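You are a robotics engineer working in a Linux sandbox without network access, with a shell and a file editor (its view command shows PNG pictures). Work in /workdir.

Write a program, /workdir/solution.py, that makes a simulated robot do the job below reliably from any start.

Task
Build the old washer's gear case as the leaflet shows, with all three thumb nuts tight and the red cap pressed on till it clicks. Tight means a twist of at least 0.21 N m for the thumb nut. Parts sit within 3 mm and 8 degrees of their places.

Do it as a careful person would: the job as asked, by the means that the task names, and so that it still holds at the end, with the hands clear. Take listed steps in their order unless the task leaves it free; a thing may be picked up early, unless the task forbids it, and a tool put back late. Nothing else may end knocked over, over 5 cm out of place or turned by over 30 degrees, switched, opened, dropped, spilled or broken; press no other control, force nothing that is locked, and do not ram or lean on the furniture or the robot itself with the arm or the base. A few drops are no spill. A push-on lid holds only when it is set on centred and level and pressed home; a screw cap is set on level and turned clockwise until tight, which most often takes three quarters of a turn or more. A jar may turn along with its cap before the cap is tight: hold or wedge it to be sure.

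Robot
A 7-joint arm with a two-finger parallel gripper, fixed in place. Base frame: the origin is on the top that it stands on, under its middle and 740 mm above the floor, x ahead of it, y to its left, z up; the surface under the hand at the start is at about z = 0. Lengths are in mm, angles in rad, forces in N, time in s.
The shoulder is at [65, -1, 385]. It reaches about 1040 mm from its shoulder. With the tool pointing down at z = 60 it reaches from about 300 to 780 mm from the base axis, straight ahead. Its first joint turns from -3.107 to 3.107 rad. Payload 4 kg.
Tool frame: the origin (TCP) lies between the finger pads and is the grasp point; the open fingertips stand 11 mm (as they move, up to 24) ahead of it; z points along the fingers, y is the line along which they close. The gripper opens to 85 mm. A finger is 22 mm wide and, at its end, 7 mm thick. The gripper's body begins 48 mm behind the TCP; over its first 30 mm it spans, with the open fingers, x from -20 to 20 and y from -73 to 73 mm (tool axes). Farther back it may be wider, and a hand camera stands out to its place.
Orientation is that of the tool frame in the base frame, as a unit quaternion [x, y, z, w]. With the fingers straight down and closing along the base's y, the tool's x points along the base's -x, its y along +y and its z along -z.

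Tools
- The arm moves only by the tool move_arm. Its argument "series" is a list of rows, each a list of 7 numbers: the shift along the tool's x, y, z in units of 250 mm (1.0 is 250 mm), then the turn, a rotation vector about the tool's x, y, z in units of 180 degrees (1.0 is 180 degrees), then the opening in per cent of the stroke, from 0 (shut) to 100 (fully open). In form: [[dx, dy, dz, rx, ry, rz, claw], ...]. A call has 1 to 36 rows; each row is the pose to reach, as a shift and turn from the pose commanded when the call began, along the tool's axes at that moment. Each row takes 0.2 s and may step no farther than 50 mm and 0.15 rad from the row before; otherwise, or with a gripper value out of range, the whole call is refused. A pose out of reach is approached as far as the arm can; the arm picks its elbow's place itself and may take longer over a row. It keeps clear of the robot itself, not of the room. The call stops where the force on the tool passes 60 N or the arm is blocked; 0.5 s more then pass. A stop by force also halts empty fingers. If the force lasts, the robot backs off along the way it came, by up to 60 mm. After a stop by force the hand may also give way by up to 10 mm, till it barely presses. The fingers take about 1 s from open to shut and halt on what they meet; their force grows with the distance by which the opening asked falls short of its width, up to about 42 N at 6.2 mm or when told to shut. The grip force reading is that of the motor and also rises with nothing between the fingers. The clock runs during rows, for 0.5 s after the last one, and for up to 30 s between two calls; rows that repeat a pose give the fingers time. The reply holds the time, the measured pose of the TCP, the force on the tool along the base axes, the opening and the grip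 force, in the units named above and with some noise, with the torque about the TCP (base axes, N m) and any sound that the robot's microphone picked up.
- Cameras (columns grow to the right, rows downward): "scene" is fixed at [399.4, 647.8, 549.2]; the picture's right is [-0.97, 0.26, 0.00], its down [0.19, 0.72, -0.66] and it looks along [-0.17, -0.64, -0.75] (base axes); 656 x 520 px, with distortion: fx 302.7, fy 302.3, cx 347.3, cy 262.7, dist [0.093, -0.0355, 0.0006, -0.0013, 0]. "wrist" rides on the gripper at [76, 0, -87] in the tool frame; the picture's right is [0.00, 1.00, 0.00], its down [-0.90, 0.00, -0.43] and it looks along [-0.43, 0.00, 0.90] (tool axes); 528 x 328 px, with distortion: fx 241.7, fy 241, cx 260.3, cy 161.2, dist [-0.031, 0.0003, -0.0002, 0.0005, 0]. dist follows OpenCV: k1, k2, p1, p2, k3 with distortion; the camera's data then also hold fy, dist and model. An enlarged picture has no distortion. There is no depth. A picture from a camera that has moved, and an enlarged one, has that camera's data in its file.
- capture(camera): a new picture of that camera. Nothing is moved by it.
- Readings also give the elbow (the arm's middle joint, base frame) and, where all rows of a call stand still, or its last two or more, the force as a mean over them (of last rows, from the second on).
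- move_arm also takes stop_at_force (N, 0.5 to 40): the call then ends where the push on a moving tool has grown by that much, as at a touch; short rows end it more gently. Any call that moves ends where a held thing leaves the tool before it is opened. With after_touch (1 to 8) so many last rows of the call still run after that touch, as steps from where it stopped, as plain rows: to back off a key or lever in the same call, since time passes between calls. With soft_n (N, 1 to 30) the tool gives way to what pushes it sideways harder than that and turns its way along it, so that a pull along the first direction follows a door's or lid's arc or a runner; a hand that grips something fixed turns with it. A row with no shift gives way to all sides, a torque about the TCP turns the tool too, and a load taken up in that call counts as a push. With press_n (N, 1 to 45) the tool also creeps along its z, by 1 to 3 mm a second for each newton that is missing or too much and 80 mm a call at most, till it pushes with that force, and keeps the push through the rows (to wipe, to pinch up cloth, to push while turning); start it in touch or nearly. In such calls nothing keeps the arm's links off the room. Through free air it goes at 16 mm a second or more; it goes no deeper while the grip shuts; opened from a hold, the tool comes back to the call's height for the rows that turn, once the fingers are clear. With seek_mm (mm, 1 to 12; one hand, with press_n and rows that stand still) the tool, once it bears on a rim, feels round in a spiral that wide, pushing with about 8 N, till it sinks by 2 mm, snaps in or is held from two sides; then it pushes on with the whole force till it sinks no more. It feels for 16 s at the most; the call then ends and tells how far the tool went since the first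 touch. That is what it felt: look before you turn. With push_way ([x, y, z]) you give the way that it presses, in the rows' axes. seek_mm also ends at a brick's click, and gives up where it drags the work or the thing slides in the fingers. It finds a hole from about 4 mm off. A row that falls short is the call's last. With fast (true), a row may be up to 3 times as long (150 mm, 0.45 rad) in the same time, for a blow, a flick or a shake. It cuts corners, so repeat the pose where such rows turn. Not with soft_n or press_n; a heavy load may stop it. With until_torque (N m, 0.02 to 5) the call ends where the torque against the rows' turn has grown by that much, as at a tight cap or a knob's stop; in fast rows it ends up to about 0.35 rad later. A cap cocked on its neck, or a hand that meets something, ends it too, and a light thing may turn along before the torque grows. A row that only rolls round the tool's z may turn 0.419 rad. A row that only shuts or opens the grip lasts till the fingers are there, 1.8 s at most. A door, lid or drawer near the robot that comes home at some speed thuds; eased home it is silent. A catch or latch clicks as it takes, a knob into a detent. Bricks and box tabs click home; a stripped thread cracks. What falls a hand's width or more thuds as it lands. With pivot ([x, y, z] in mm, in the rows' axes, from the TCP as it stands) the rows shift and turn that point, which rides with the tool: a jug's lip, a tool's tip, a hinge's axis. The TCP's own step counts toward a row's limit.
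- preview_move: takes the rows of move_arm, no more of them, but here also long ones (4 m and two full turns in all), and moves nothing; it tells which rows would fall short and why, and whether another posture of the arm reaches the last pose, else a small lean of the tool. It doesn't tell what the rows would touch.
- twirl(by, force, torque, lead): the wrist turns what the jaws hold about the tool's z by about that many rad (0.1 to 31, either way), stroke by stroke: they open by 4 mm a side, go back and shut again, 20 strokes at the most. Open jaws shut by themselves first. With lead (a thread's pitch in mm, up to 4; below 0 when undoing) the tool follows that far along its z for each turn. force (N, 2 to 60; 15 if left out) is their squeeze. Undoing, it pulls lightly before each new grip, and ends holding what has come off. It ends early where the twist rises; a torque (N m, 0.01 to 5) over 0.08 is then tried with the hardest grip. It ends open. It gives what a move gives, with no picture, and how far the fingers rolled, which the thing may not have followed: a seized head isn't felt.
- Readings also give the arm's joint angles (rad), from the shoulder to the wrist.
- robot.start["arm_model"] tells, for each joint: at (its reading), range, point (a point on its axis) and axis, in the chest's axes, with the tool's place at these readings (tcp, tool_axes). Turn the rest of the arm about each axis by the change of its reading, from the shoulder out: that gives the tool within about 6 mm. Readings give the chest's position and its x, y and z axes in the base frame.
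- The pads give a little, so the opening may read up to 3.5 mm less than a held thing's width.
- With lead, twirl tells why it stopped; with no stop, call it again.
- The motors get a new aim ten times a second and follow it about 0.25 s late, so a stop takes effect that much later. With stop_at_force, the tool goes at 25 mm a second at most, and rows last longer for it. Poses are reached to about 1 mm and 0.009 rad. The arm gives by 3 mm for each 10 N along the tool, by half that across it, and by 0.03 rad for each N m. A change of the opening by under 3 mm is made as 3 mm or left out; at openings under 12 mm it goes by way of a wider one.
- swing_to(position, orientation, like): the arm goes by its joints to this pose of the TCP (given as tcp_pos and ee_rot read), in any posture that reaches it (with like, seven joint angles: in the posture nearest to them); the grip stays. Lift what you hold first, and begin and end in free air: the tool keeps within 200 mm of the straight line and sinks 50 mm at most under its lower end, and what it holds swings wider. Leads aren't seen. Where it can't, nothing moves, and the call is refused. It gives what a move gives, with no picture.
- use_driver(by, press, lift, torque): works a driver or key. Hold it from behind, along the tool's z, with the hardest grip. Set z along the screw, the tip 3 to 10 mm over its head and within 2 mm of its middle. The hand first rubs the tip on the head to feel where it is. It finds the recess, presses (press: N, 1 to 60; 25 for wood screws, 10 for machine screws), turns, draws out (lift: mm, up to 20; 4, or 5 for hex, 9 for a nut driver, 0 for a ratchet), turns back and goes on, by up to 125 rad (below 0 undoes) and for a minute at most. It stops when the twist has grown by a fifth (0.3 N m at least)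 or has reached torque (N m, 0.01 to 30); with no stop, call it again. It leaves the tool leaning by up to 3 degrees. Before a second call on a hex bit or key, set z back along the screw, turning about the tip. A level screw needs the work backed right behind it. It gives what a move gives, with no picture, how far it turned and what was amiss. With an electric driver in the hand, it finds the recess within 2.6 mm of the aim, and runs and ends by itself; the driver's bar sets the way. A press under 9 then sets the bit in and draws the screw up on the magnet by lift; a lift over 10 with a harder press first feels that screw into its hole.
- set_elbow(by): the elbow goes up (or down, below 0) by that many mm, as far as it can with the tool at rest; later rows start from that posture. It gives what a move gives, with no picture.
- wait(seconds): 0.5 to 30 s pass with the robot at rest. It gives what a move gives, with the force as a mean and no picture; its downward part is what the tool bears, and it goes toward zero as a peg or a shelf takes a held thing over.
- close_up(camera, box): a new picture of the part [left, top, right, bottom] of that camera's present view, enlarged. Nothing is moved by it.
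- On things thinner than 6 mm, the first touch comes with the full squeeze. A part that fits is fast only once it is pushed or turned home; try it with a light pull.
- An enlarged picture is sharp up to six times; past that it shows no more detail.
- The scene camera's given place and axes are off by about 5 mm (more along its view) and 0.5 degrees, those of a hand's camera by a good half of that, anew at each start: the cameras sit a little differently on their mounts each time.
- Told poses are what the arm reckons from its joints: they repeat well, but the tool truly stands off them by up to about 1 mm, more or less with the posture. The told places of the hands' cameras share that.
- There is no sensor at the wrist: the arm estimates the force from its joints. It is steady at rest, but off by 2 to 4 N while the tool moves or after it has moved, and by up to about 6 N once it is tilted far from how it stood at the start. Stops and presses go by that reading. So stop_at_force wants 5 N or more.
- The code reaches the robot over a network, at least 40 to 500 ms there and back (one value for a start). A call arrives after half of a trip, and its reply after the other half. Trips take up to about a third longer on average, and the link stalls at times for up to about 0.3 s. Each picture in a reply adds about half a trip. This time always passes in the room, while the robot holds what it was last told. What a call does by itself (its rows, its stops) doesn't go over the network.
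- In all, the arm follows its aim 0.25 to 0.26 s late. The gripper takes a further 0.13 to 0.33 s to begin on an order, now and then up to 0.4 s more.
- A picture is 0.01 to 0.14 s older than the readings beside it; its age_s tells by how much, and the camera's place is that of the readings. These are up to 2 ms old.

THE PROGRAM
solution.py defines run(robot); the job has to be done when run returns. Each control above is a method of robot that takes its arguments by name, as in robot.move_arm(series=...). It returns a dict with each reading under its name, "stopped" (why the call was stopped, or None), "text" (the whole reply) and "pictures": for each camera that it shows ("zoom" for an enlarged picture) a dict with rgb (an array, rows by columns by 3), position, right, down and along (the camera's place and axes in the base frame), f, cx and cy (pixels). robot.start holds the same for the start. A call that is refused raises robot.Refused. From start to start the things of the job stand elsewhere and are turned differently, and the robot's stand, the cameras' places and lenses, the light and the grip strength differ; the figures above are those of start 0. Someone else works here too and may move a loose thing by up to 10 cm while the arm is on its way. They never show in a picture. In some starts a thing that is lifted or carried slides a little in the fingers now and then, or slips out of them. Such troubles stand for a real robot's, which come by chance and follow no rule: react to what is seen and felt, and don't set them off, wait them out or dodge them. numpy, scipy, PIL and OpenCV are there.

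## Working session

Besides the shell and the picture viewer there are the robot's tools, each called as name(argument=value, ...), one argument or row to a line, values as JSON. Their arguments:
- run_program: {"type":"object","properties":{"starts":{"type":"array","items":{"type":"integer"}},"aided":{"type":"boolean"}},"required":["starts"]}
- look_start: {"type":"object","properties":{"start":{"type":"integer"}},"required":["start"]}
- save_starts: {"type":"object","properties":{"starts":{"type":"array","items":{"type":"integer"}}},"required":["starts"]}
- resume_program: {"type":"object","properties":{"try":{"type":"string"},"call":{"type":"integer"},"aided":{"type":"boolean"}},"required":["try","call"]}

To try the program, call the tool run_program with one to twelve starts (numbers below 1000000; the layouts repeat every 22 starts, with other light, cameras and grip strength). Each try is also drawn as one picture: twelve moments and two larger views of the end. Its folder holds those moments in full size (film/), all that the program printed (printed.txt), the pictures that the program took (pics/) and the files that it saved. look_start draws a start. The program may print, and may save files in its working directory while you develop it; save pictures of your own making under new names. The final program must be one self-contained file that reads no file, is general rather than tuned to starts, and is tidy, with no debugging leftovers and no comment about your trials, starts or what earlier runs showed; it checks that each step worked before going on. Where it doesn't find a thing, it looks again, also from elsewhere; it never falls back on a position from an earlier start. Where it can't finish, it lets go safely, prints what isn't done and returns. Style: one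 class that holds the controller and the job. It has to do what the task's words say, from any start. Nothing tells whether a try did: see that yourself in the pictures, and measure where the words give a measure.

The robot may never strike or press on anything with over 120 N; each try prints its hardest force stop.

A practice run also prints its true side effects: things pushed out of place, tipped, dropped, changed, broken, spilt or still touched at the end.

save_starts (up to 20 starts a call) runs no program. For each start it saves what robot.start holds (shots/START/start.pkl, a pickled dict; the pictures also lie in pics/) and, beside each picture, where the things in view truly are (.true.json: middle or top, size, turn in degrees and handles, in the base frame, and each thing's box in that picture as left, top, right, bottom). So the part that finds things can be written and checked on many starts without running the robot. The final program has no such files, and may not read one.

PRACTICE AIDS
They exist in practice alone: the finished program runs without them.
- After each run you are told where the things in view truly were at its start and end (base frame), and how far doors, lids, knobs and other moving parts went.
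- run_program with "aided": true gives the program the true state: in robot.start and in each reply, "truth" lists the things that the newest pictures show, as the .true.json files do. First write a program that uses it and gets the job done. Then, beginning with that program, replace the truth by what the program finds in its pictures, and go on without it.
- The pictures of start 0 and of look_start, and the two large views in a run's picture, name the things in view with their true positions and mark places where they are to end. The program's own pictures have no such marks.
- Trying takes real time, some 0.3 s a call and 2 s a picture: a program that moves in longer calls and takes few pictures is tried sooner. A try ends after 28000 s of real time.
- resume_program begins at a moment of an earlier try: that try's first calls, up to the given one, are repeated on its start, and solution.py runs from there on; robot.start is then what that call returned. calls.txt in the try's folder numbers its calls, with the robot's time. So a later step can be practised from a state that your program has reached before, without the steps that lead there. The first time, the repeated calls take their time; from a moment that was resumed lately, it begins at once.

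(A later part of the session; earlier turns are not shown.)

```bash
cd /workdir; sed -n 1000,1480p dev/main.py
```

```text
        guesses = [thing.pose @ frame(turn=UP * spin) for spin in spins]
        pose, score = self.fit(view, name, guesses, 11, 12, [.1 * UP] * (name == 'cover'))
        fits = [(pose, score)]
        if thing.pose[2, 2] < 1 or score < .42:
            anyhow = [frame(middle(thing), turn) @ frame(-UP * height(name) / 2)
                      for turn in attitudes(name) if radius(name) < 30]
            raised = surface(thing)[:, 2].min() > self.floor + 3.5
            fits += [self.fit_tilted(view, name, some, 11, rise)
                     for some, rise in ((guesses, 16), (guesses, 0), (anyhow, 3 * raised)) if some]
        fits = [self.judge(view, name, *fitted) for fitted in fits]
        fits = [self.settled(view, fit, 6, self.others(thing))
                for fit in fits if fit.likeness > .27]
        return max(filter(None, fits), default=None,
                   key=lambda fit: fit.likeness + .04 * (fit.pose[2, 2] == 1))

    # ------------------------------------------------------------------ handling parts

    def grasps(self, thing):
        """(cost, stance, gap) for the ways in which the fingers can close on a part."""
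        kind, axis = KINDS[thing.name], thing.pose[:3, 2]
        standing, ground = axis[2] > .8, surface(thing)[:, 2].min()
        places = waists(thing.name)
        for (cost, yaw), lean in product(self.yaws(210), np.arange(LEANS[0], LEANS[1], .07)):
            across, ahead = level(yaw + np.pi / 2), np.sin(lean) * level(yaw) - np.cos(lean) * UP
            slant = wrapped(lean + np.arctan2(axis @ level(yaw), axis[2]))
            cost, ways = cost + 100 * abs(axis @ across), []
            if abs(axis @ across) > .2:
                continue
            if standing and -.15 < slant < .4:
                tips = top(thing) + (thing.name == 'ring') * RING_WALL * across
                tips += level(yaw) * np.tan(slant) * kind.depth / 2
                tips -= axis * (kind.depth - 8 * abs(slant))
                ways.append((60 * abs(slant) + 60 * max(0, -slant), tips, kind.width))
            elif not standing:
                cost += 120 * abs(slant - np.clip(slant, *LEANS)) + 20 * abs(lean)
                within_reach = places if abs(slant) < 1.7 else places[:1]
                for (z, width), depth in product(within_reach, (7, 3)):
                    tips = apply(thing.pose, UP * z) + depth * ahead
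                    tips[2] = max(tips[2], ground + 1.5 + 11 * abs(np.sin(lean)))
                    ways.append((abs(z - (height(thing.name) - 10)) - 3 * depth, tips, width))
            for (awkward, tips, width), margin in product(ways, (10, 5)):
                stance = np.r_[tips - ahead * fingertip(min(width, STROKE)), yaw, lean]
                cost_in_all = cost + awkward + 30 * self.tries_at(stance) + 8 * (10 - margin)
                if width + margin < STROKE:
                    yield cost_in_all, stance, width + margin

    def tries_at(self, stance):
        """How often the present part has been gripped or pushed in much this stance."""
        return sum((abs(stance - other) < (20, 20, 20, .4, .2)).all() for other in self.tried)

    def pick(self, name):
        """Take the part of this kind that lies nearest to the base."""
        if self.missing(name):
            self.search(name)
        thing = min((thing for thing in self.loose if thing.name == name),
                    key=lambda thing: np.linalg.norm(middle(thing) - middle(self.built[0])))
        seen = self.locate(thing)
        self.forget(thing)
        if not seen:
            raise Setback('it is no longer where it was')
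        self.loose.append(seen)
        if self.fumbles == 2:
            self.fumbles = 0
            self.drag(seen)
            raise Setback('it had to be drawn to where there is more room')
        self.fumbles += 1
        stance, opening = self.roomiest(self.grasps(seen), seen)
        self.opening = opening
        self.tried.append(stance)
        self.travel(stance)
        self.move(stance, step=5, guard=10)
        if self.tool[2, 3] > stance[2] + 2.5:
            raise Setback('the fingers met something beside it')
        self.grip(0)
        if self.gap < 3:
            self.refuted.append(middle(seen))
            self.forget(seen)
            raise Setback('the fingers closed on nothing')
        if not KINDS[name].width - 3.5 < self.gap < opening - 2:
            raise Setback('the fingers did not close on it')
        self.forget(seen)
        pose = np.linalg.inv(self.tool) @ seen.pose
        squaring = np.cross(pose[:3, 2], pose[:3, 2] * (1, 0, 1))
        pose = turned(pose, squaring, UP * fingertip(self.gap))
        pose[1, 3] = RING_WALL * (name == 'ring')
        self.held, self.snapped, self.fumbles = Thing(name, pose), False, 0

    def drag(self, thing):
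        """With the fingertips on top of it, draw a part that is hemmed in toward more room."""
        points, outward = surface(thing), middle(thing) - middle(self.built[0])
        crown = points[points[:, 2] > points[:, 2].max() - 1.5].mean(0)
        near = [other for other in self.others(thing)
                if np.linalg.norm(middle(other) - middle(thing)) < radius(other.name) + 90]
        home, choices = self.poise(crown, 0, 4, thing), []
        for way in level(spaced(16)):
            steps = [Thing(thing.name, frame(way * length + 3 * UP) @ thing.pose)
                     for length in (7, 14, 21, 28)]
            stuck = sum(overlap(step, other) for step in steps for other in near)
            end = np.r_[(crown + 22 * way)[:2], home, self.goal[3:]]
            cost = 40 * stuck - 15 * way @ outward / np.linalg.norm(outward)
            choices.append((cost + 30 * self.tries_at(end), end, 0))
        end, _ = self.roomiest(choices, thing)
        self.tried.append(end)
        self.rise_to(home - 6, step=3, guard=7)
        self.rise_to(self.goal[2] - 3, free=False)
        self.move(np.r_[end[:2], self.goal[2:]], step=4, guard=15)
        self.forget(thing)

    def in_hand(self):
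        """The held part in the base frame."""
        return Thing(self.held.name, self.tool @ self.held.pose)

    def foot(self):
        return self.in_hand().pose[:3, 3]

    def slant(self):
        """The lean of the hand in which the held part is upright."""
        return np.arctan2(self.held.pose[0, 2], -self.held.pose[2, 2])

    def stance_for(self, foot, yaw):
        """The stance in which the held part stands upright with its foot at this point."""
        stance = np.r_[0, 0, 0, yaw, self.slant()]
        stance[:3] = foot - (tool_pose(stance) @ self.held.pose)[:3, 3]
        return stance

    def measure_held(self, view):
        """Measure how the part sits between the fingers; False if it is not seen there."""
        name, expected = self.in_hand()[:2]
        forward, across = self.tool[:3, :2].T
        tips = apply(self.tool, UP * (fingertip(self.gap) - 3))
        axes = [.1 * across] + {'cover': [.1 * UP], 'ring': [.1 * forward]}.get(name, [])
        droops = np.arange(0, .2, .025) if name == 'ring' else [0]
        guesses = [turned(expected, forward * droop, tips) for droop in droops]
        pose, score = self.fit(view, name, guesses, 6, 6, axes, doubt=.015)
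        if score < .5:
            guesses = [turned(expected, across * a, tips) for a in np.arange(-12, 13) * .04]
            other, better = self.fit(view, name, guesses, 12, 12, axes)
            if better > score + .07:
                pose, score = other, better
        if score > .25:
            self.held = Thing(name, np.linalg.inv(self.tool) @ pose)
        return score > .25

    def let_go(self):
        """Let go of the held part and rise clear of it."""
        part = self.in_hand()
        self.release()
        self.held, self.last_seen = None, middle(part)
        self.rise_to(max(surface(part)[:, 2].max() + 36, self.clear_height(self.goal)))
        return part

    def set_down(self):
        """Put the held part on a free spot of the mat, as upright as the hand's lean allows."""
        self.regroup()
        if not self.held:
            return
        self.measure_held(self.look(surface(self.in_hand()), 12))
        name, lean = self.held.name, np.clip(self.slant(), *LEANS)
        spots = square(self.mat_size[1] / 2, 30).reshape(-1, 3)
        spots = spots[(abs(spots[:, :2]) < self.mat_size / 2 - radius(name) - 10).all(1)]
        spots = apply(self.mat, spots)
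        taken = np.vstack([surface(thing) for thing in self.built + self.loose])[::3, :2]
        rooms = [np.linalg.norm(taken - spot[:2], axis=1).min() - radius(name) for spot in spots]
        costs = 3 * (45 - np.array(rooms)).clip(0)
        costs += np.linalg.norm(spots - self.tool[:3, 3], axis=1) / 20
        choices = []
        for cost, yaw in self.yaws(180, 15):
            part = Thing(name, tool_pose(np.r_[0, 0, 0, yaw, lean]) @ self.held.pose)
            offset = np.r_[-middle(part)[:2], self.floor - surface(part)[:, 2].min()]
            stances = [np.r_[spot + offset, yaw, lean] for spot in spots]
            choices += [(cost + more + 30 * self.tries_at(stance), stance, self.gap + 6)
                        for more, stance in zip(costs, stances)]
        stance, _ = self.roomiest(choices)
        self.tried.append(stance)
        self.travel(stance)
        self.move(stance - (0, 0, 2, 0, 0), step=5, guard=8)
        self.loose.append(self.let_go())

    def yaw_for(self, seat):
        """The yaw in which to put the held part on its seat."""
        if self.held.name == 'cover':
            ear = (tool_pose(self.stance_for(seat[:3, 3], 0)) @ self.held.pose)[:3, 0]
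            turn = np.arctan2(seat[1, 0], seat[0, 0]) - np.arctan2(ear[1], ear[0])
            return wrapped(turn, self.front, 2 * np.pi / 3)
        stance, _ = self.roomiest((cost, self.stance_for(seat[:3, 3], yaw), self.gap + 6)
                                  for cost, yaw in self.yaws())
        return stance[3]

    def sight(self, seat, peg, entry):
        """Bring the held part over its peg and measure both; the seat follows the peg."""
        name, target = self.held.name, np.r_[seat[:2, 3], entry]
        stance = self.stance_for(target + 14 * UP, self.yaw_for(seat))
        if radius(name) < 30:
            lift = max(self.clear_height(stance) - stance[2], 0)
            ray = (tool_pose(stance) @ self.eye)[:3, 3] + lift * UP - target
            hidden = radius(name) + 9 - (lift + 14) * .8 * np.hypot(*ray[:2]) / ray[2]
            stance[:3] -= level(stance[3]) * max(hidden, 0)
        self.travel(stance)
        view = self.look(np.vstack([surface(self.in_hand()), target + 9 * level(spaced(4))]), 6)
        if not self.measure_held(view):
            self.set_down()
            raise Setback('it was not seen in the hand')
        if radius(name) < 30:
            tip = TIPS[peg.name]
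            pose, score = self.fit(view, tip, [frame(target - UP * height(tip))], 5, doubt=.02)
            for known in [seat] + [thing.pose for thing in self.built]:
                known[:2, 3] += (pose[:2, 3] - target[:2]) * (score > .4)

    def start_on(self, target, yaw):
        """Lower the held part onto a peg's top; True if it has begun to slip over it."""
        near = self.stance_for(target + 7 * UP, yaw)
        self.move(np.r_[near[:2], self.goal[2], near[3:]])
        if self.move(near, step=5, guard=10):
            return False
        self.move(near - (0, 0, 5, 0, 0))
        self.move(self.stance_for(target - 4.5 * UP, yaw), step=3, free=False)
        return self.foot()[2] < target[2] - 1.2

    def slide_down(self, seat, yaw):
        """Lower the held part toward its seat, giving way to the peg; True if it got there."""
        for _ in range(6):
            before = self.foot()
            self.move(self.stance_for(np.r_[before[:2], seat[2, 3] - 2], yaw), step=4, guard=12)
            if self.foot()[2] < seat[2, 3] + 1.5:
                return True
            if self.held.name == 'planet':
                # A planet that has caught on its bush comes free with a twist under a light push.
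                deeper = self.foot() - 4.5 * UP
                self.move(*(self.stance_for(deeper, yaw + turn) for turn in (0, .25, -.25, 0)),
                          step=4, free=False)
            if self.foot()[2] > before[2] - .3:
                break
        return False

    def put_on(self, seat, peg, entry):
        """Put the held part on its peg, as far down as it goes in the fingers, and let go."""
        name = self.held.name
        for nudge in NUDGES:
            self.sight(seat, peg, entry)
            if not -.3 < self.slant() < .5:
                break
            yaw = self.yaw_for(seat) if name == 'cover' else self.goal[3]
            if not self.start_on(apply(frame((*seat[:2, 3], entry), UP * yaw), (*nudge, 0)), yaw):
                continue
            if name in PRESS_FITS:
                deeper = np.r_[self.foot()[:2], entry - 11]
                self.move(self.stance_for(deeper, yaw), step=3, free=False)
            elif not self.slide_down(seat, yaw):
                # Lifting a planet that has jammed would pull its bush off the pin.
                if radius(name) > 30 or entry - self.foot()[2] < (1.8 if name == 'planet' else 3):
                    continue
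            self.let_go()
            return
        self.set_down()
        raise Setback('it would not go on')

    def height_on(self, name, seat, entry):
        """How high over its seat a part sits on its peg, or None if it is not seen there."""
        upright = [frame(UP * z) @ seat for z in np.arange(0, entry - seat[2, 3] + 3, 3)]
        cocked = [pose @ frame(turn=turn)
                  for pose in upright for turn in square(.08, .08).reshape(-1, 3)]
        for yaw in (self.goal[3], self.front + (1 if self.goal[3] < self.front else -1)):
            self.travel(np.r_[seat[:2, 3], entry + height(name) + 36, yaw, 0])
            view = self.look([seat[:3, 3], top(Thing(name, upright[-1]))], radius(name) + 4)
            for guesses in (upright, cocked):
                pose, score = self.fit(view, name, guesses, 2, 2, np.eye(3)[:2] * .1)
                needed = .3 if self.tint(view, name, pose)[0] > .25 else .5
                if score > needed and np.linalg.norm((pose - seat)[:2, 3]) < 4:
                    return (pose - seat)[2, 3] + radius(name) * max(np.hypot(*pose[:2, 2]) - .06, 0)
        return None

    def poise(self, point, gap, above, skip=None):
        """Hold the fingertips a little over a point; the TCP's height if they rest on it."""
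        home = point + UP * fingertip(gap)
        stances = [(cost, np.r_[home, yaw, 0]) for cost, yaw in self.yaws()]
        stance, _ = self.roomiest(((cost + 9 * self.tries_at(stance), stance, gap + 6)
                                   for cost, stance in stances), skip)
        self.tried.append(stance)
        self.travel(stance + (0, 0, above + 12, 0, 0))
        self.grip(gap)
        self.rise_to(home[2] + above + 3)
        return home[2]

    def press(self, thing, above):
        """Push a part home with the fingertips; True if it went home.

        A press fit is pushed harder by steps, a loose one only lightly: if it has caught, it
        would give with a jerk, and it comes free when the push is taken off.
        """
        home = self.poise(top(thing), 0 if thing.name in ('cap', 'sun', 'bush') else 15, above)
        done, before = False, home + max(above, 2)
        limit = 23 if thing.name in PRESS_FITS else min(6 + len(self.tried), 16)
        for beyond in np.minimum((8, 11, 16, 20, 23, 23), limit):
            self.rise_to(max(before, home) - beyond, step=4, free=False)
            reached = self.tool[2, 3]
            done = self.snapped if thing.name == 'cap' else before - .4 < reached < home + 1.5
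            if done:
                break
            before = reached
        self.release()
        self.withdraw()
        return done

    def feel(self, nut):
        """How high over its seat a nut stands on its stud."""
        above = self.touch(self.poise(top(nut), 15, 12) - 3) - top(nut)[2]
        self.rise_to(self.tool[2, 3] + 10)
        return above

    def twist(self, steps):
        """The mean torque against some small clockwise steps of the hand."""
        readings = []
        for _ in range(steps):
            self.roll(.05)
            readings.append(self.torque)
        return np.mean(readings)

    def screw(self, nut, above, angle, gauge=False):
        """Turn a nut clockwise, stroke by stroke, from where `feel` left the hand.

        A nut that is tight slips in the fingers; with `gauge`, tell the twist that this takes.
        """
        kind, strokes = KINDS['nut'], int(angle / 4.6) + 1
        home, swing = top(nut) + UP * (fingertip(kind.width) - kind.depth), angle / strokes
        first, twist = self.azimuth(home) + swing / 2, None
        self.grip(kind.width + 9)
        for stroke in range(strokes):
            self.roll(self.goal[3] - first)
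            gauging = gauge and stroke == strokes - 1
            idle = self.twist(10) if gauging else 0
            self.move(np.r_[home + UP * above, first, 0])
            self.grip(0)
            if abs(self.gap - kind.width) > 3.5:
                raise Setback('the fingers did not close on it')
            sink = min(PITCH * swing / (2 * np.pi), max(above, 0))
            self.roll(swing, sink + .5, until_torque=2.5 * TIGHT)
            above -= sink
            twist = self.twist(7) - idle if gauging else None
            self.grip(kind.width + 9)
        self.withdraw()
        return twist

    def regroup(self):
        """After a setback: note whether the part is still held, and rise clear."""
        if self.held:
            self.grip(0)
            if self.gap < 5:
                self.held, self.last_seen = None, self.tool[:3, 3]
        if not self.held and self.gap > max(self.opening + 3, 5):
            self.grip(self.gap + 8)
        if self.strained:
            self.untwist()
        self.withdraw()

    # ------------------------------------------------------------------ the job

    def install(self, name, seat, peg, entry=None):
        """Put one part in its place and make sure that it sits there."""
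        entry = top(peg)[2] if entry is None else entry
        self.tried, self.refuted, self.last_seen = [], [], seat[:3, 3]
        handled = forced = False
        for _ in range(30):
            try:
                self.regroup()
                above = self.height_on(name, seat, entry) if handled and not self.held else None
                if above is None or (name == 'ring' and above > 2):
                    handled = forced = False
                    if not self.held:
                        self.pick(name)
                    if not -.3 < self.slant() < .5 or self.gap > KINDS[name].width + 3.5:
                        self.set_down()
                    else:
                        handled = True
                        self.put_on(seat, peg, entry)
                elif above > SLACK.get(name, 2.4 if forced else -9 if name in PRESS_FITS else 1.6):
                    forced = self.press(Thing(name, seat), above)
                else:
                    self.built.append(Thing(name, seat))
                    return self.built[-1]
            except Setback as setback:
                print(f'{name}: {setback}')
                handled |= not self.count(name, self.loose)
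        raise RuntimeError(f'the {name} could not be fitted')

    def run_down(self, nut):
        """Screw a nut down to just short of the cover."""
        for _ in range(8):
            try:
                self.regroup()
                self.tried, above = [], self.feel(nut)
                if above < 1:
                    return
                self.screw(nut, above, 2 * np.pi * (above - .6) / PITCH)
            except Setback as setback:
                print(f'nut: {setback}')
        raise RuntimeError('a nut does not run down its stud')

    def tighten(self, nut, gauge):
        """Turn a nut till it sits on the cover and, with `gauge`, is felt to be tight."""
        twist = None
        for _ in range(5):
            try:
                self.regroup()
                self.tried, above = [], self.feel(nut)
                if above < .6 and twist is not None and twist > TIGHT:
                    return True
                twist = self.screw(nut, above, 2 * np.pi * max(above, 0) / PITCH + 2.5, gauge)
                if not gauge:
                    return False
            except Setback as setback:
                print(f'nut: {setback}')
        return False

    def fasten(self, nuts):
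        """Tighten the nuts evenly: one that is tight long before the others cocks the cover."""
        for nut in nuts:
            self.run_down(nut)
        for nut in nuts:
            self.tighten(nut, gauge=False)
        self.doubts += ['a nut was not felt to be tight'
                        for nut in nuts if not self.tighten(nut, gauge=True)]

    def build(self):
        """The leaflet's steps, in their order."""
        self.survey()
        base, post, *pegs = self.built
        self.install('bearing', over(post, 0), post)
        bushes = [self.install('bush', over(pin, 0), pin) for pin in pegs[:4]]
        for bush in bushes:
            self.install('planet', over(bush, 10), bush)
        sun = self.install('sun', over(post, height('bearing')), post)
        self.install('bearing', over(sun, 16), sun)
        ring = self.install('ring', over(base, PLATE), None, sun.pose[2, 3] + 16)
        cover = self.install('cover', over(ring, height('ring')), sun)
        self.fasten([self.install('nut', over(stud, height('ring') + EAR_TOP), stud)
                     for stud in pegs[4:]])
        seal = self.install('seal', over(cover, height('cover')), sun)
        pulley = self.install('pulley', over(seal, height('seal')), sun)
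        self.install('cap', over(pulley, height('pulley')), sun)

    def finish(self):
        """Put down whatever is still held and take the hand well clear."""
        for last_resort in (False, False, True):
            try:
                self.regroup()
                if self.held and last_resort:
                    self.rise_to(self.floor, step=5, guard=8)
                    self.let_go()
                elif self.held:
                    self.set_down()
                self.rise_to(max(self.goal[2], self.floor + 220))
                return
            except (Setback, self.robot.Refused) as trouble:
                print(f'While withdrawing: {trouble}')

    def run(self):
        try:
            self.build()
            print(f'The gear case is built, but {self.doubts[0]}.' if self.doubts else
                  'The gear case is built: the thumb nuts are tight and the cap has clicked.')
        except Exception as trouble:
            left = {name: COUNTS[name] - self.count(name, self.built) for name in PARTS}
            listed = ', '.join(f'{count} {name}' for name, count in left.items() if count)
            print(f'Not finished: {trouble}. Still to be fitted: {listed}.')
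        self.finish()


def run(robot):
    Builder(robot).run()
```

```bash
cd /workdir; cat dev/hooks.py; cat dev/x_wig.py; cat /tmp/p.py; cat /tmp/s.py; cat /tmp/e.py; cat dev/mk.sh
```

```text
# ======================= development hooks (not part of the final program) =======================
import pickle as _pk, time as _time, traceback as _tb, os as _os, sys as _sys
np.set_printoptions(precision=2, suppress=True, linewidth=200)
_LOG = open('log.txt', 'a', buffering=1)
_S = SimpleNamespace(n=0, t=0., views=0, inst=0, depth=0)
def _log(*a): print(*a, file=_LOG)
def _r(x, d=1): return np.round(np.asarray(x, float), d).tolist()

class _Robot:
    def __init__(self, robot): self._robot = robot; self.start = robot.start; self.Refused = robot.Refused
    def __getattr__(self, name):
        f = getattr(self._robot, name)
        def call(**k):
            t0 = _time.time()
            try: r = f(**k)
            except self.Refused as e:
                _log('REFUSED', name, e, k); raise
            _S.n += 1; _S.t = r.get('t', _S.t)
            who = _sys._getframe(1); chain = []
            while who and len(chain) < 3:
                if who.f_code.co_name not in ('send', 'move', 'rise_to', 'call', 'wrapper', '<listcomp>'): chain.append(who.f_code.co_name)
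                who = who.f_back
            opts = {a: b for a, b in k.items() if a not in ('series', 'camera')}
            extra = [l for l in r['text'].split('\n') if not l.startswith(('t:', 'tcp_pos', 'ee_rot', 'force:', 'ft_torque', 'finger_', 'joint angles', 'elbow', 'chest', 'picture', 'truth', 'joints allow', 'mean force'))]
            if 'tcp_pos' in r and name != 'close_up':
                _log(f"#{_S.n} t={_S.t:.0f} r={_time.time()-t0:.0f} {name}[{len(k.get('series', []))}] {'<'.join(chain[:2])} {opts or ''} p={_r(r['tcp_pos'])} F={_r(r['force'])} T={_r(r['ft_torque'], 3)} gap={r['finger_gap']} gf={r['finger_force']} j7={r['joint angles'][6]:.2f}", ' | '.join(extra)[:330])
            else:
                _log(f"#{_S.n} t={_S.t:.0f} {name} {'<'.join(chain[:2])} {opts}")
            return r
        return call

_mv = Builder.make_view
def _make_view(self, picture, tool, gap):
    v = _mv(self, picture, tool, gap); v.rgb = picture['rgb']; v.n = _S.n; v.k = 0
    p = {k: picture[k] for k in ('position', 'right', 'down', 'along', 'f', 'cx', 'cy', 'rgb')}
    p.update(R=tool[:3, :3], tcp=tool[:3, 3], gap=gap, mount=self.mount, held=tuple(self.held) if self.held else None)
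    _pk.dump(p, open(f'v{_S.n:04d}.pkl', 'wb'))
    return v
Builder.make_view = _make_view
_fit = Builder.fit
def _fit2(self, view, name, guesses, span, *a, **k):
    pose, score = _fit(self, view, name, guesses, span, *a, **k)
    who = _sys._getframe(1).f_code.co_name
    if who not in ('candidates', 'adjust', '<listcomp>', '<genexpr>', 'fit_tilted'):
        tint = self.tint(view, name, pose)
        _log(f"   fit {who} {name} {_r(pose[:3, 3], 2)} axis {_r(pose[:2, 2], 3)} head {np.degrees(np.arctan2(pose[1, 0], pose[0, 0])):.1f} score {score:.2f} tint {_r(tint, 2)} d={_r(pose[:3, 3] - guesses[0][:3, 3])}")
        im = cv2.resize(view.rgb[:, :, ::-1], None, fx=2, fy=2, interpolation=cv2.INTER_CUBIC)
        P, _, w = self.outline(view, name, pose)
        for u, ww in zip(self.project(view, apply(pose, P)), w):
            cv2.circle(im, (int((u.real + .5) * 32 - 8), int((u.imag + .5) * 32 - 8)), 16, (0, 0, 255) if ww == 1 else (255, 0, 255), -1, cv2.LINE_AA, 4)
        cv2.putText(im, f'{who} {name} {score:.2f}', (4, im.shape[0] - 8), 0, .9, (0, 255, 255), 2)
        cv2.imwrite(f'o{view.n:04d}_{view.k}.jpg', im, [1, 80]); view.k += 1
    return pose, score
Builder.fit = _fit2
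def _traced(name, show):
    f = getattr(Builder, name)
    def wrapper(self, *a, **k):
        try: out = f(self, *a, **k)
        except Setback as e:
            _log(f'  !! {name}: Setback {e}'); raise
        _log(f'  -> {name}', show(self, a, out)); return out
    setattr(Builder, name, wrapper)
def _things(ts): return '; '.join(f'{t.name} {t.pose[0, 3]:.0f},{t.pose[1, 3]:.0f},{t.pose[2, 3]:.0f} {t.likeness:.2f}' + ('' if t.pose[2, 2] > .99 else f' ax{_r(t.pose[:3, 2], 2)}') for t in sorted(ts, key=lambda t: t.name))
for _n in _TRACE:
    if hasattr(Builder, _n): _traced(_n, lambda s, a, o: o if not isinstance(o, np.ndarray) else _r(o, 2))
_traced('locate', lambda s, a, o: _things([a[0]]) + ' => ' + (_things([o]) if o else 'None'))
_traced('candidates', lambda s, a, o: _things(o) if len(a) > 3 and a[3] < 175 else '.') if 0 else None
_traced('take_stock', lambda s, a, o: _things(s.loose))
_traced('measure_base', lambda s, a, o: f'{_r(s.built[0].pose[:3, 3], 2)} {_r(s.built[2].pose[:3, 3], 2)} {_r(s.built[6].pose[:3, 3], 2)} mount {_r(s.mount[:3, 3], 2)} {_r(Rotation.from_matrix(s.mount[:3, :3]).as_rotvec(), 4)}')

_cand = Builder.candidates
def _cand2(self, view, name, spot, span, fallen=False):
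    out = _cand(self, view, name, spot, span, fallen)
    if fallen: _log('  -> fallen', view.n, _r(spot, 0), _things([t for t in out if t.likeness > .15]))
    return out
Builder.candidates = _cand2
def _plain(x):
    if isinstance(x, Thing): return ('#T', *x)
    if isinstance(x, list): return [_plain(y) for y in x]
    return x
def _unplain(x):
    if isinstance(x, tuple) and x and isinstance(x[0], str) and x[0] == '#T': return Thing(*x[1:])
    if isinstance(x, list): return [_unplain(y) for y in x]
    return x
_install, _survey = Builder.install, Builder.survey
def _install2(self, name, seat, *a, **k):
    _S.inst += 1
    if _RESUME and _S.inst < _S.resume_inst: return Thing(name, seat)
    if _RESUME and _S.inst == _S.resume_inst: self.built = _S.built
    if _S.inst > _STOP: raise RuntimeError('dev stop')
    _log(f'== install {_S.inst} {name} at call {_S.n} t={_S.t:.0f} real={_time.time() - _S.t0:.0f}')
    _pk.dump((_S.n, _S.inst, {k: _plain(v) for k, v in self.__dict__.items() if k not in ('robot', 'reply')}), open(f'state{_S.inst:02d}.pk', 'wb'))
    return _install(self, name, seat, *a, **k)
def _survey2(self):
    if not _RESUME: return _survey(self)
    _S.n, _S.resume_inst, state = _pk.load(open(_RESUME, 'rb'))
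    self.__dict__.update({k: _unplain(v) for k, v in state.items()})
    _S.built = self.built; self.built = self.built[:9]
Builder.install, Builder.survey = _install2, _survey2

_bld = Builder.build
def _bld2(self):
    try: _bld(self)
    except Exception: _log(_tb.format_exc()); raise
Builder.build = _bld2

def run(robot):
    _S.t0 = _time.time()
    if _RESUME:
        first = _pk.load(open(_os.path.dirname(_RESUME) + '/start.pk', 'rb'))
        robot.start.update({k: first[k] for k in ('arm_model',) if k not in robot.start})
        robot.start.setdefault('pictures', {}).update(first['pictures'])
    _pk.dump({k: v for k, v in robot.start.items() if k != 'truth'}, open('start.pk', 'wb'))
    try: Builder(_Robot(robot)).run()
    except Exception:
        _log(_tb.format_exc()); print(_tb.format_exc()[-600:])
    _log(f'== end at call {_S.n} t={_S.t:.0f} real={_time.time() - _S.t0:.0f}')


_START = int(_os.path.basename(_os.getcwd()).split('start')[-1]) if 'start' in _os.path.basename(_os.getcwd()) else int(_os.getpid())
def _mode(): return (_S.inst + _START) % 4
def _wiggle(self, z, twist, yaw=None):
    centre = np.r_[self.goal[:2], z, self.goal[3:]]
    if twist:
        if self.held:
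            foot = self.foot(); foot[2] += z - self.tool[2, 3]
            self.move(centre, *(self.stance_for(foot, centre[3] + a) for a in (.25, -.25, 0)), step=4, free=False)
        else:
            self.move(centre, *(centre + (0, 0, 0, a, 0) for a in (.25, -.25, 0)), step=4, free=False)
    else:
        self.move(centre, *(centre + np.r_[way, 0, 0] for way in 1.6 * level(spaced(8))), centre, step=4, free=False)
_slide0 = Builder.slide_down
def _slide(self, seat, yaw):
    if self.held.name != 'planet': return _slide0(self, seat, yaw)
    _log('MODE', _mode())
    if _mode() > 1: return False
    for _ in range(7):
        before = self.foot()
        self.move(self.stance_for(np.r_[before[:2], seat[2, 3] - 2], yaw), step=4, guard=12)
        if self.foot()[2] < seat[2, 3] + 1.5: return True
        _wiggle(self, self.tool[2, 3] - 4.5, _mode())
        if self.foot()[2] < seat[2, 3] + 1.5: return True
        if self.foot()[2] > before[2] - .3: break
    return False
Builder.slide_down = _slide
_press0 = Builder.press
def _press(self, thing, above):
    if thing.name != 'planet': return _press0(self, thing, above)
    home = self.poise(top(thing), 15, above)
    done = False
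    for _ in range(6):
        before = self.tool[2, 3]
        self.rise_to(home - 3, step=3, guard=8)
        self.rise_to(self.tool[2, 3] - 5, step=4, free=False)
        if self.tool[2, 3] > home + 1.5: _wiggle(self, self.tool[2, 3] - 7, _mode() % 2)
        done = self.tool[2, 3] < home + 1.5
        if done or self.tool[2, 3] > before - .5: break
    self.release(); self.withdraw()
    return done
Builder.press = _press
def _build(self):
    self.survey()
    base, post, *pegs = self.built
    bushes = [self.install('bush', over(pin, 0), pin) for pin in pegs[:4]]
    for bush in bushes:
        self.install('planet', over(bush, 10), bush)
Builder.build = _build
import re,sys,glob
kind=sys.argv[1]
for d in sorted(sum([glob.glob(f'runs/{r}_start*') for r in sys.argv[2:]],[])):
    try: L=open(d+'/log.txt').read().split('\n')
    except: continue
    cur=None
    for l in L+['== end']:
        if l.startswith('== '):
            if cur and cur[0]==kind: print(d[5:],' '.join(cur[1]))
            m=re.match(r'== install (\d+) (\w+) at call (\d+)',l); cur=(m.group(2),['@'+m.group(3)]) if m else None; continue
        if not cur: continue
        o=cur[1]
        m=re.match(r'#(\d+) .*move_arm\[(\d+)\] (\w+)<.*p=\[(.*?)\] F=\[(.*?)\] T=.*gap=([\d.]+)',l)
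        if m:
            z=float(m.group(4).split(',')[2]); F=float(m.group(5).split(',')[2])
            if m.group(3)=='start_on' and m.group(2)=='3' and 'stop_at' not in l: o.append(f'S{z:.1f}/{F:.0f}')
            if m.group(3) in ('slide_down','_slide'): o.append(f'd{z:.1f}')
            if m.group(3) in ('_wiggle','wiggle'): o.append(f'W{z:.1f}/{F:.0f}')
            if m.group(3) in ('press','_press'): o.append(f'p{z:.0f}/{F:.0f}'+('!'+re.search(r'limit at (\d+)',l).group(1) if 'passed its limit' in l else '')+('L' if 'left the tool' in l else ''))
        m=re.match(r'\s+fit measure_held .*axis \[(.*?)\] .*d=\[(.*?)\]',l)
        if m and not any(x.startswith('ax') for x in o[-1:]): o.append('ax'+m.group(1).replace(' ',''))
        if l.startswith('MODE'): o.insert(0,l.replace(' ',''))
        m=re.match(r'\s+-> height_on (\S+)',l)
        if m: o.append('H'+m.group(1)[:4])
import re,sys,glob
kind=sys.argv[1]
for d in sorted(sum([glob.glob(f'runs/{r}_start*') for r in sys.argv[2:]],[])):
    on=False;o=[];first=True
    for l in open(d+'/log.txt'):
        if l.startswith('#'): n=int(l.split()[0][1:])
        if l.startswith('== '): on=f' {kind} at' in l; continue
        if not on: continue
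        m=re.match(r'\s+fit measure_held .*score (\S+) .*d=\[(.*)\]',l)
        if m and first: o.append(f'v{n}:'+m[2].replace(' ','')); first=False
        m=re.match(r'\s+-> start_on (\w)',l)
        if m: o[-1]+=m[1]; first=True
    if o: print(d[5:8]+'_'+d[14:],' '.join(o)[:230])
f='/workdir/dev/main.py'; s=open(f).read()
def rep(a,b,n=1):
    global s
    assert s.count(a)==n,(s.count(a),a); s=s.replace(a,b)
def between(a,b,new):
    global s
    i=s.index(a); j=s.index(b,i); s=s[:i]+new+s[j:]
def save(): open(f,'w').write(s)
#!/bin/bash
# usage: mk.sh [stop_after_installs] [resume_state] [extra_file]
cd /workdir
{ cat dev/main.py; echo; echo "_STOP=${1:-99}; _RESUME='${2:-}'; _TRACE=['sight','start_on','slide_down','height_on','press','feel','screw','tighten','run_down','pick','put_on','search','untwist']"; cat dev/hooks.py; [ -n "$3" ] && cat $3; } > solution.py
python -c "import ast;ast.parse(open('/workdir/solution.py').read())"
```

```bash
cd /workdir; python /tmp/s.py sun 025 2>&1 | cut -c1-400 | head -40
```

```text
025_6600 v208:0.2,0.4,-0.4T
025_6601 v227:0.2,1.4,1.7F v233:0.2,1.7,1.5F v239:-0.5,-1.8,-0.2F v245:0.4,1.2,-0.5F v249:-0.0,0.2,0.1F v253:-0.1,0.6,-0.2F v259:0.0,-0.4,-0.1F v265:-0.2,2.4,1.8F v272:0.3,1.9,0.8F v315:-0.1,-0.4,-0.2F v321:-0.2,-1.1,0.9F v327:0.3,1.0,-1.9
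025_6602 v236:0.3,-0.5,-0.3T
025_6606 v246:0.7,0.1,-0.6T
025_6607 v222:-0.2,-0.5,0.3F v228:0.0,-0.0,-0.3T
025_6608 v203:-0.1,-0.4,-0.4F v209:0.3,0.1,0.0F v215:0.1,-0.5,-0.2F v221:-0.0,0.2,0.3F v227:-0.1,3.0,1.6F v233:-0.5,0.1,0.9F v237:0.2,-2.2,-5.2T
025_6609 v214:-0.0,-0.5,-0.2F v220:-0.1,0.4,-0.0T
025_6610 v220:-0.4,0.3,0.1T
025_6612 v240:0.5,-1.0,-2.8F v246:-0.4,1.2,0.6F v252:0.2,1.2,-0.8F v258:0.2,0.7,-0.3T
025_6614 v209:0.7,0.3,-0.8T
```

```bash
cd /workdir; awk '/== install 10 sun/,/== install 11/' runs/025_start6608/log.txt | cut -c1-230 | grep -v "^#.*close_up" | head -70
```

```text
== install 10 sun at call 196 t=298 real=559
#197 t=300 r=1 move_arm[7] travel<locate  p=[486.1, 338.9, 127.6] F=[-0.8, -0.2, 0.1] T=[0.14, -0.14, -0.1] gap=30.8 gf=0.1 j7=0.84 
   fit recognise sun [485.21, 339.93, 7.91] axis [0.0, 0.0] head 0.0 score 0.48 tint [0.8, 0.07] d=[-0.3, 0.5, 0.5]
  -> locate sun 486,339,7 0.56 => sun 485,340,7 0.42
#199 t=302 r=1 move_arm[3] travel<pick  p=[484.8, 339.4, 129.2] F=[-0.4, 0.3, -0.6] T=[0.02, -0.21, 0.11] gap=21.6 gf=0.0 j7=0.83 
#200 t=304 r=1 move_arm[8] pick<install {'stop_at_force': 10} p=[485.3, 339.6, 88.6] F=[0.9, 0.3, 1.5] T=[-0.09, 0.05, 0.1] gap=21.6 gf=0.0 j7=0.83 
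#201 t=306 r=5 move_arm[1] grip<pick  p=[485.2, 339.4, 88.6] F=[-0.9, -1.3, 0.9] T=[0.12, -0.26, 0.1] gap=11.9 gf=41.2 j7=0.83 
  -> pick None
#202 t=308 r=4 move_arm[8] travel<sight  p=[350.4, 329.2, 176.2] F=[1.2, 0.3, -1.7] T=[-0.07, 0.3, 0.1] gap=11.9 gf=40.8 j7=0.66 
   fit measure_held sun [350.46, 329.18, 94.61] axis [-0.001, 0.001] head 0.2 score 0.47 tint [1.0, 0.83] d=[-0.1, -0.4, -0.4]
   fit measure_held sun [350.24, 284.42, 87.05] axis [-0.006, 0.379] head 0.2 score 0.34 tint [0.77, 0.61] d=[-0.6, -17.6, -14.5]
   fit sight post tip [350.53, 344.92, 36.38] axis [0.0, 0.0] head 0.0 score 0.64 tint [1.0, 1.0] d=[0.3, -0.1, 0.0]
  -> sight None
#204 t=310 r=1 move_arm[1] start_on<put_on  p=[350.3, 344.9, 175.1] F=[0.9, -1.2, -1.7] T=[0.22, 0.12, 0.01] gap=11.9 gf=41.2 j7=0.64 
#205 t=312 r=2 move_arm[9] start_on<put_on {'stop_at_force': 10} p=[350.4, 345.2, 130.9] F=[-1.2, 0.2, -0.1] T=[0.05, -0.24, 0.3] gap=11.9 gf=40.8 j7=0.62 
#206 t=313 r=2 move_arm[1] start_on<put_on  p=[350.5, 345.3, 127.0] F=[0.1, 0.1, 2.3] T=[-0.06, -0.02, 0.09] gap=11.9 gf=40.9 j7=0.62 
#207 t=314 r=9 move_arm[3] start_on<put_on  p=[351.2, 345.1, 126.4] F=[-1.6, -2.9, 14.8] T=[0.01, 0.24, 0.17] gap=11.9 gf=40.9 j7=0.63 
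  -> start_on False
#208 t=316 r=4 move_arm[4] travel<sight  p=[350.9, 329.8, 175.8] F=[-0.7, 1.0, -1.3] T=[-0.04, -0.11, 0.03] gap=11.9 gf=41.3 j7=0.65 
   fit measure_held sun [351.18, 330.01, 94.24] axis [0.0, -0.004] head 0.1 score 0.47 tint [1.0, 0.83] d=[0.3, 0.1, 0.0]
   fit measure_held sun [351.11, 328.52, 82.09] axis [0.001, -0.142] head 0.1 score 0.35 tint [1.0, 0.9] d=[-0.0, 26.4, -18.9]
   fit sight post tip [350.78, 345.18, 36.38] axis [0.0, 0.0] head 0.0 score 0.72 tint [1.0, 1.0] d=[0.3, 0.3, 0.0]
  -> sight None
#210 t=318 r=1 move_arm[1] start_on<put_on  p=[350.7, 345.3, 175.9] F=[-0.1, -0.6, -1.9] T=[-0.06, -0.03, 0.13] gap=11.9 gf=40.2 j7=0.63 
#211 t=320 r=3 move_arm[10] start_on<put_on {'stop_at_force': 10} p=[350.3, 345.0, 130.7] F=[0.2, -0.1, -0.7] T=[0.09, -0.03, 0.01] gap=11.9 gf=40.8 j7=0.62 
#212 t=321 r=2 move_arm[1] start_on<put_on  p=[350.5, 345.5, 126.8] F=[-0.5, -0.9, 1.6] T=[0.1, -0.07, 0.07] gap=11.9 gf=40.8 j7=0.62 
#213 t=322 r=8 move_arm[3] start_on<put_on  p=[350.9, 345.3, 126.6] F=[-2.5, -4.2, 15.5] T=[0.06, 0.07, 0.11] gap=11.9 gf=40.8 j7=0.62 
  -> start_on False
#214 t=324 r=4 move_arm[4] travel<sight  p=[349.9, 330.5, 176.1] F=[0.7, 0.2, -2.7] T=[-0.03, 0.08, 0.15] gap=11.9 gf=40.7 j7=0.67 
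   fit measure_held sun [350.38, 330.1, 94.36] axis [-0.001, -0.002] head 0.6 score 0.46 tint [1.0, 0.83] d=[0.1, -0.5, -0.2]
   fit measure_held sun [350.3, 338.65, 93.66] axis [0.001, -0.11] head 0.7 score 0.32 tint [0.9, 1.0] d=[-0.5, 35.8, -7.7]
   fit sight post tip [350.84, 345.0, 36.38] axis [0.0, 0.0] head 0.0 score 0.73 tint [1.0, 1.0] d=[0.1, -0.2, 0.0]
  -> sight None
#216 t=325 r=1 move_arm[1] start_on<put_on  p=[351.1, 347.2, 175.8] F=[0.1, -0.8, -1.5] T=[0.2, 0.03, 0.03] gap=11.9 gf=41.0 j7=0.64 
#217 t=328 r=2 move_arm[10] start_on<put_on {'stop_at_force': 10} p=[350.1, 347.1, 130.8] F=[0.5, -0.7, -0.4] T=[0.08, -0.08, -0.11] gap=11.9 gf=40.4 j7=0.62 
#218 t=329 r=2 move_arm[1] start_on<put_on  p=[350.2, 347.0, 127.9] F=[-0.2, -0.6, 4.1] T=[0.0, 0.06, -0.04] gap=11.9 gf=40.3 j7=0.62 
#219 t=330 r=8 move_arm[3] start_on<put_on  p=[351.0, 347.1, 127.8] F=[-2.3, -4.1, 18.2] T=[-0.07, 0.24, 0.02] gap=11.9 gf=40.9 j7=0.63 
  -> start_on False
#220 t=332 r=4 move_arm[4] travel<sight  p=[350.0, 331.3, 175.1] F=[0.7, 0.1, -2.5] T=[0.18, 0.24, 0.18] gap=11.9 gf=40.8 j7=0.65 
   fit measure_held sun [350.47, 330.83, 93.71] axis [-0.001, -0.001] head 0.2 score 0.48 tint [1.0, 0.83] d=[-0.0, 0.2, 0.3]
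   fit measure_held sun [350.96, 296.29, 94.49] axis [-0.005, 0.353] head 0.2 score 0.36 tint [0.79, 0.89] d=[0.2, -6.6, -6.0]
   fit sight post tip [350.8, 344.89, 36.38] axis [0.0, 0.0] head 0.0 score 0.70 tint [1.0, 1.0] d=[-0.0, -0.1, 0.0]
  -> sight None
#222 t=333 r=1 move_arm[1] start_on<put_on  p=[351.1, 343.7, 175.5] F=[-0.6, -1.4, -1.7] T=[0.16, -0.1, 0.06] gap=11.9 gf=40.7 j7=0.63 
#223 t=336 r=2 move_arm[10] start_on<put_on {'stop_at_force': 10} p=[350.3, 343.7, 130.0] F=[0.1, 0.0, 0.4] T=[0.02, -0.09, 0.09] gap=11.9 gf=40.7 j7=0.62 
#224 t=337 r=2 move_arm[1] start_on<put_on  p=[350.6, 344.3, 126.6] F=[-0.3, -1.1, 3.6] T=[0.04, -0.06, 0.12] gap=11.9 gf=41.0 j7=0.62 
#225 t=338 r=8 move_arm[3] start_on<put_on  p=[350.7, 347.2, 125.6] F=[-1.7, 1.3, 13.0] T=[0.21, 0.0, 0.16] gap=11.9 gf=40.2 j7=0.61 
  -> start_on False
#226 t=340 r=5 move_arm[4] travel<sight  p=[350.7, 330.7, 175.9] F=[-0.3, 0.2, -1.4] T=[0.05, -0.11, 0.0] gap=11.9 gf=41.0 j7=0.66 
   fit measure_held sun [350.98, 333.16, 96.12] axis [0.0, -0.001] head 0.3 score 0.45 tint [1.0, 0.93] d=[-0.1, 3.0, 1.6]
   fit measure_held sun [350.94, 336.56, 97.17] axis [0.0, -0.031] head 0.3 score 0.41 tint [0.86, 1.0] d=[-0.5, 34.0, -4.4]
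   fit sight post tip [350.82, 345.13, 36.38] axis [0.0, 0.0] head 0.0 score 0.63 tint [1.0, 1.0] d=[0.0, 0.2, 0.0]
  -> sight None
#228 t=341 r=2 move_arm[1] start_on<put_on  p=[349.1, 342.8, 174.9] F=[0.2, -0.2, -1.5] T=[0.13, -0.16, 0.09] gap=11.9 gf=40.6 j7=0.64 
#229 t=344 r=3 move_arm[10] start_on<put_on {'stop_at_force': 10} p=[349.3, 342.7, 129.2] F=[0.2, 0.3, -0.5] T=[0.02, -0.02, 0.25] gap=11.9 gf=40.9 j7=0.63 
#230 t=345 r=2 move_arm[1] start_on<put_on  p=[349.6, 343.9, 127.2] F=[-1.1, 0.6, 5.9] T=[-0.16, -0.08, 0.05] gap=11.9 gf=40.7 j7=0.63 
#231 t=346 r=8 move_arm[3] start_on<put_on  p=[350.1, 347.7, 125.5] F=[-2.4, 2.7, 16.3] T=[0.21, 0.12, 0.2] gap=11.9 gf=40.6 j7=0.63 
  -> start_on False
#232 t=347 r=5 move_arm[4] travel<sight  p=[350.8, 327.4, 172.9] F=[-0.1, 0.5, -1.7] T=[0.04, -0.08, -0.01] gap=11.9 gf=40.7 j7=0.66 
   fit measure_held sun [350.57, 329.91, 94.04] axis [-0.0, 0.011] head 0.2 score 0.48 tint [0.93, 0.83] d=[-0.5, 0.1, 0.9]
   fit measure_held sun [350.98, 320.46, 79.2] axis [0.001, -0.055] head 0.2 score 0.37 tint [1.0, 0.87] d=[-0.4, 17.8, -19.4]
   fit sight post tip [350.51, 345.13, 36.38] axis [0.0, 0.0] head 0.0 score 0.72 tint [1.0, 1.0] d=[-0.3, -0.0, 0.0]
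  -> sight None
#234 t=349 r=1 move_arm[1] start_on<put_on  p=[351.4, 342.0, 172.9] F=[0.0, -0.7, -0.8] T=[0.2, 0.1, 0.13] gap=11.9 gf=40.4 j7=0.65 
#235 t=352 r=7 move_arm[10] start_on<put_on {'stop_at_force': 10} p=[352.5, 342.0, 135.1] F=[0.5, 0.4, -2.1] T=[0.27, -0.08, 0.14] gap=11.9 gf=41.1 j7=0.63 stopped in row 10: the force on the tool changed by as much as was asked; 
  -> start_on False
#236 t=353 r=4 move_arm[3] travel<sight  p=[351.4, 326.1, 173.3] F=[-1.1, -0.1, -1.9] T=[0.16, -0.14, 0.05] gap=11.9 gf=40.7 j7=0.65 
   fit measure_held sun [351.5, 327.23, 89.25] axis [-0.001, -0.023] head 0.2 score 0.32 tint [0.9, 0.8] d=[0.2, -2.2, -5.2]
   fit measure_held sun [351.87, 317.38, 79.84] axis [-0.001, -0.01] head 0.2 score 0.38 tint [1.0, 0.8] d=[0.3, 14.8, -19.7]
   fit sight post tip [350.61, 345.24, 36.38] axis [0.0, 0.0] head 0.0 score 0.68 tint [1.0, 1.0] d=[0.1, 0.1, 0.0]
```

```bash
cd /workdir; python - <<'E'
import cv2,numpy as np
ims=[cv2.imread(f'runs/025_start6608/o{n:04d}_{k}.jpg') for n,k in ((203,0),(203,1),(209,0),(221,0))]
cv2.imwrite('/tmp/a.png',np.vstack([np.hstack(ims[:2]),np.hstack(ims[2:])])[::1,::1]); print(ims[0].shape)
E
```

```text
(656, 1056, 3)
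```

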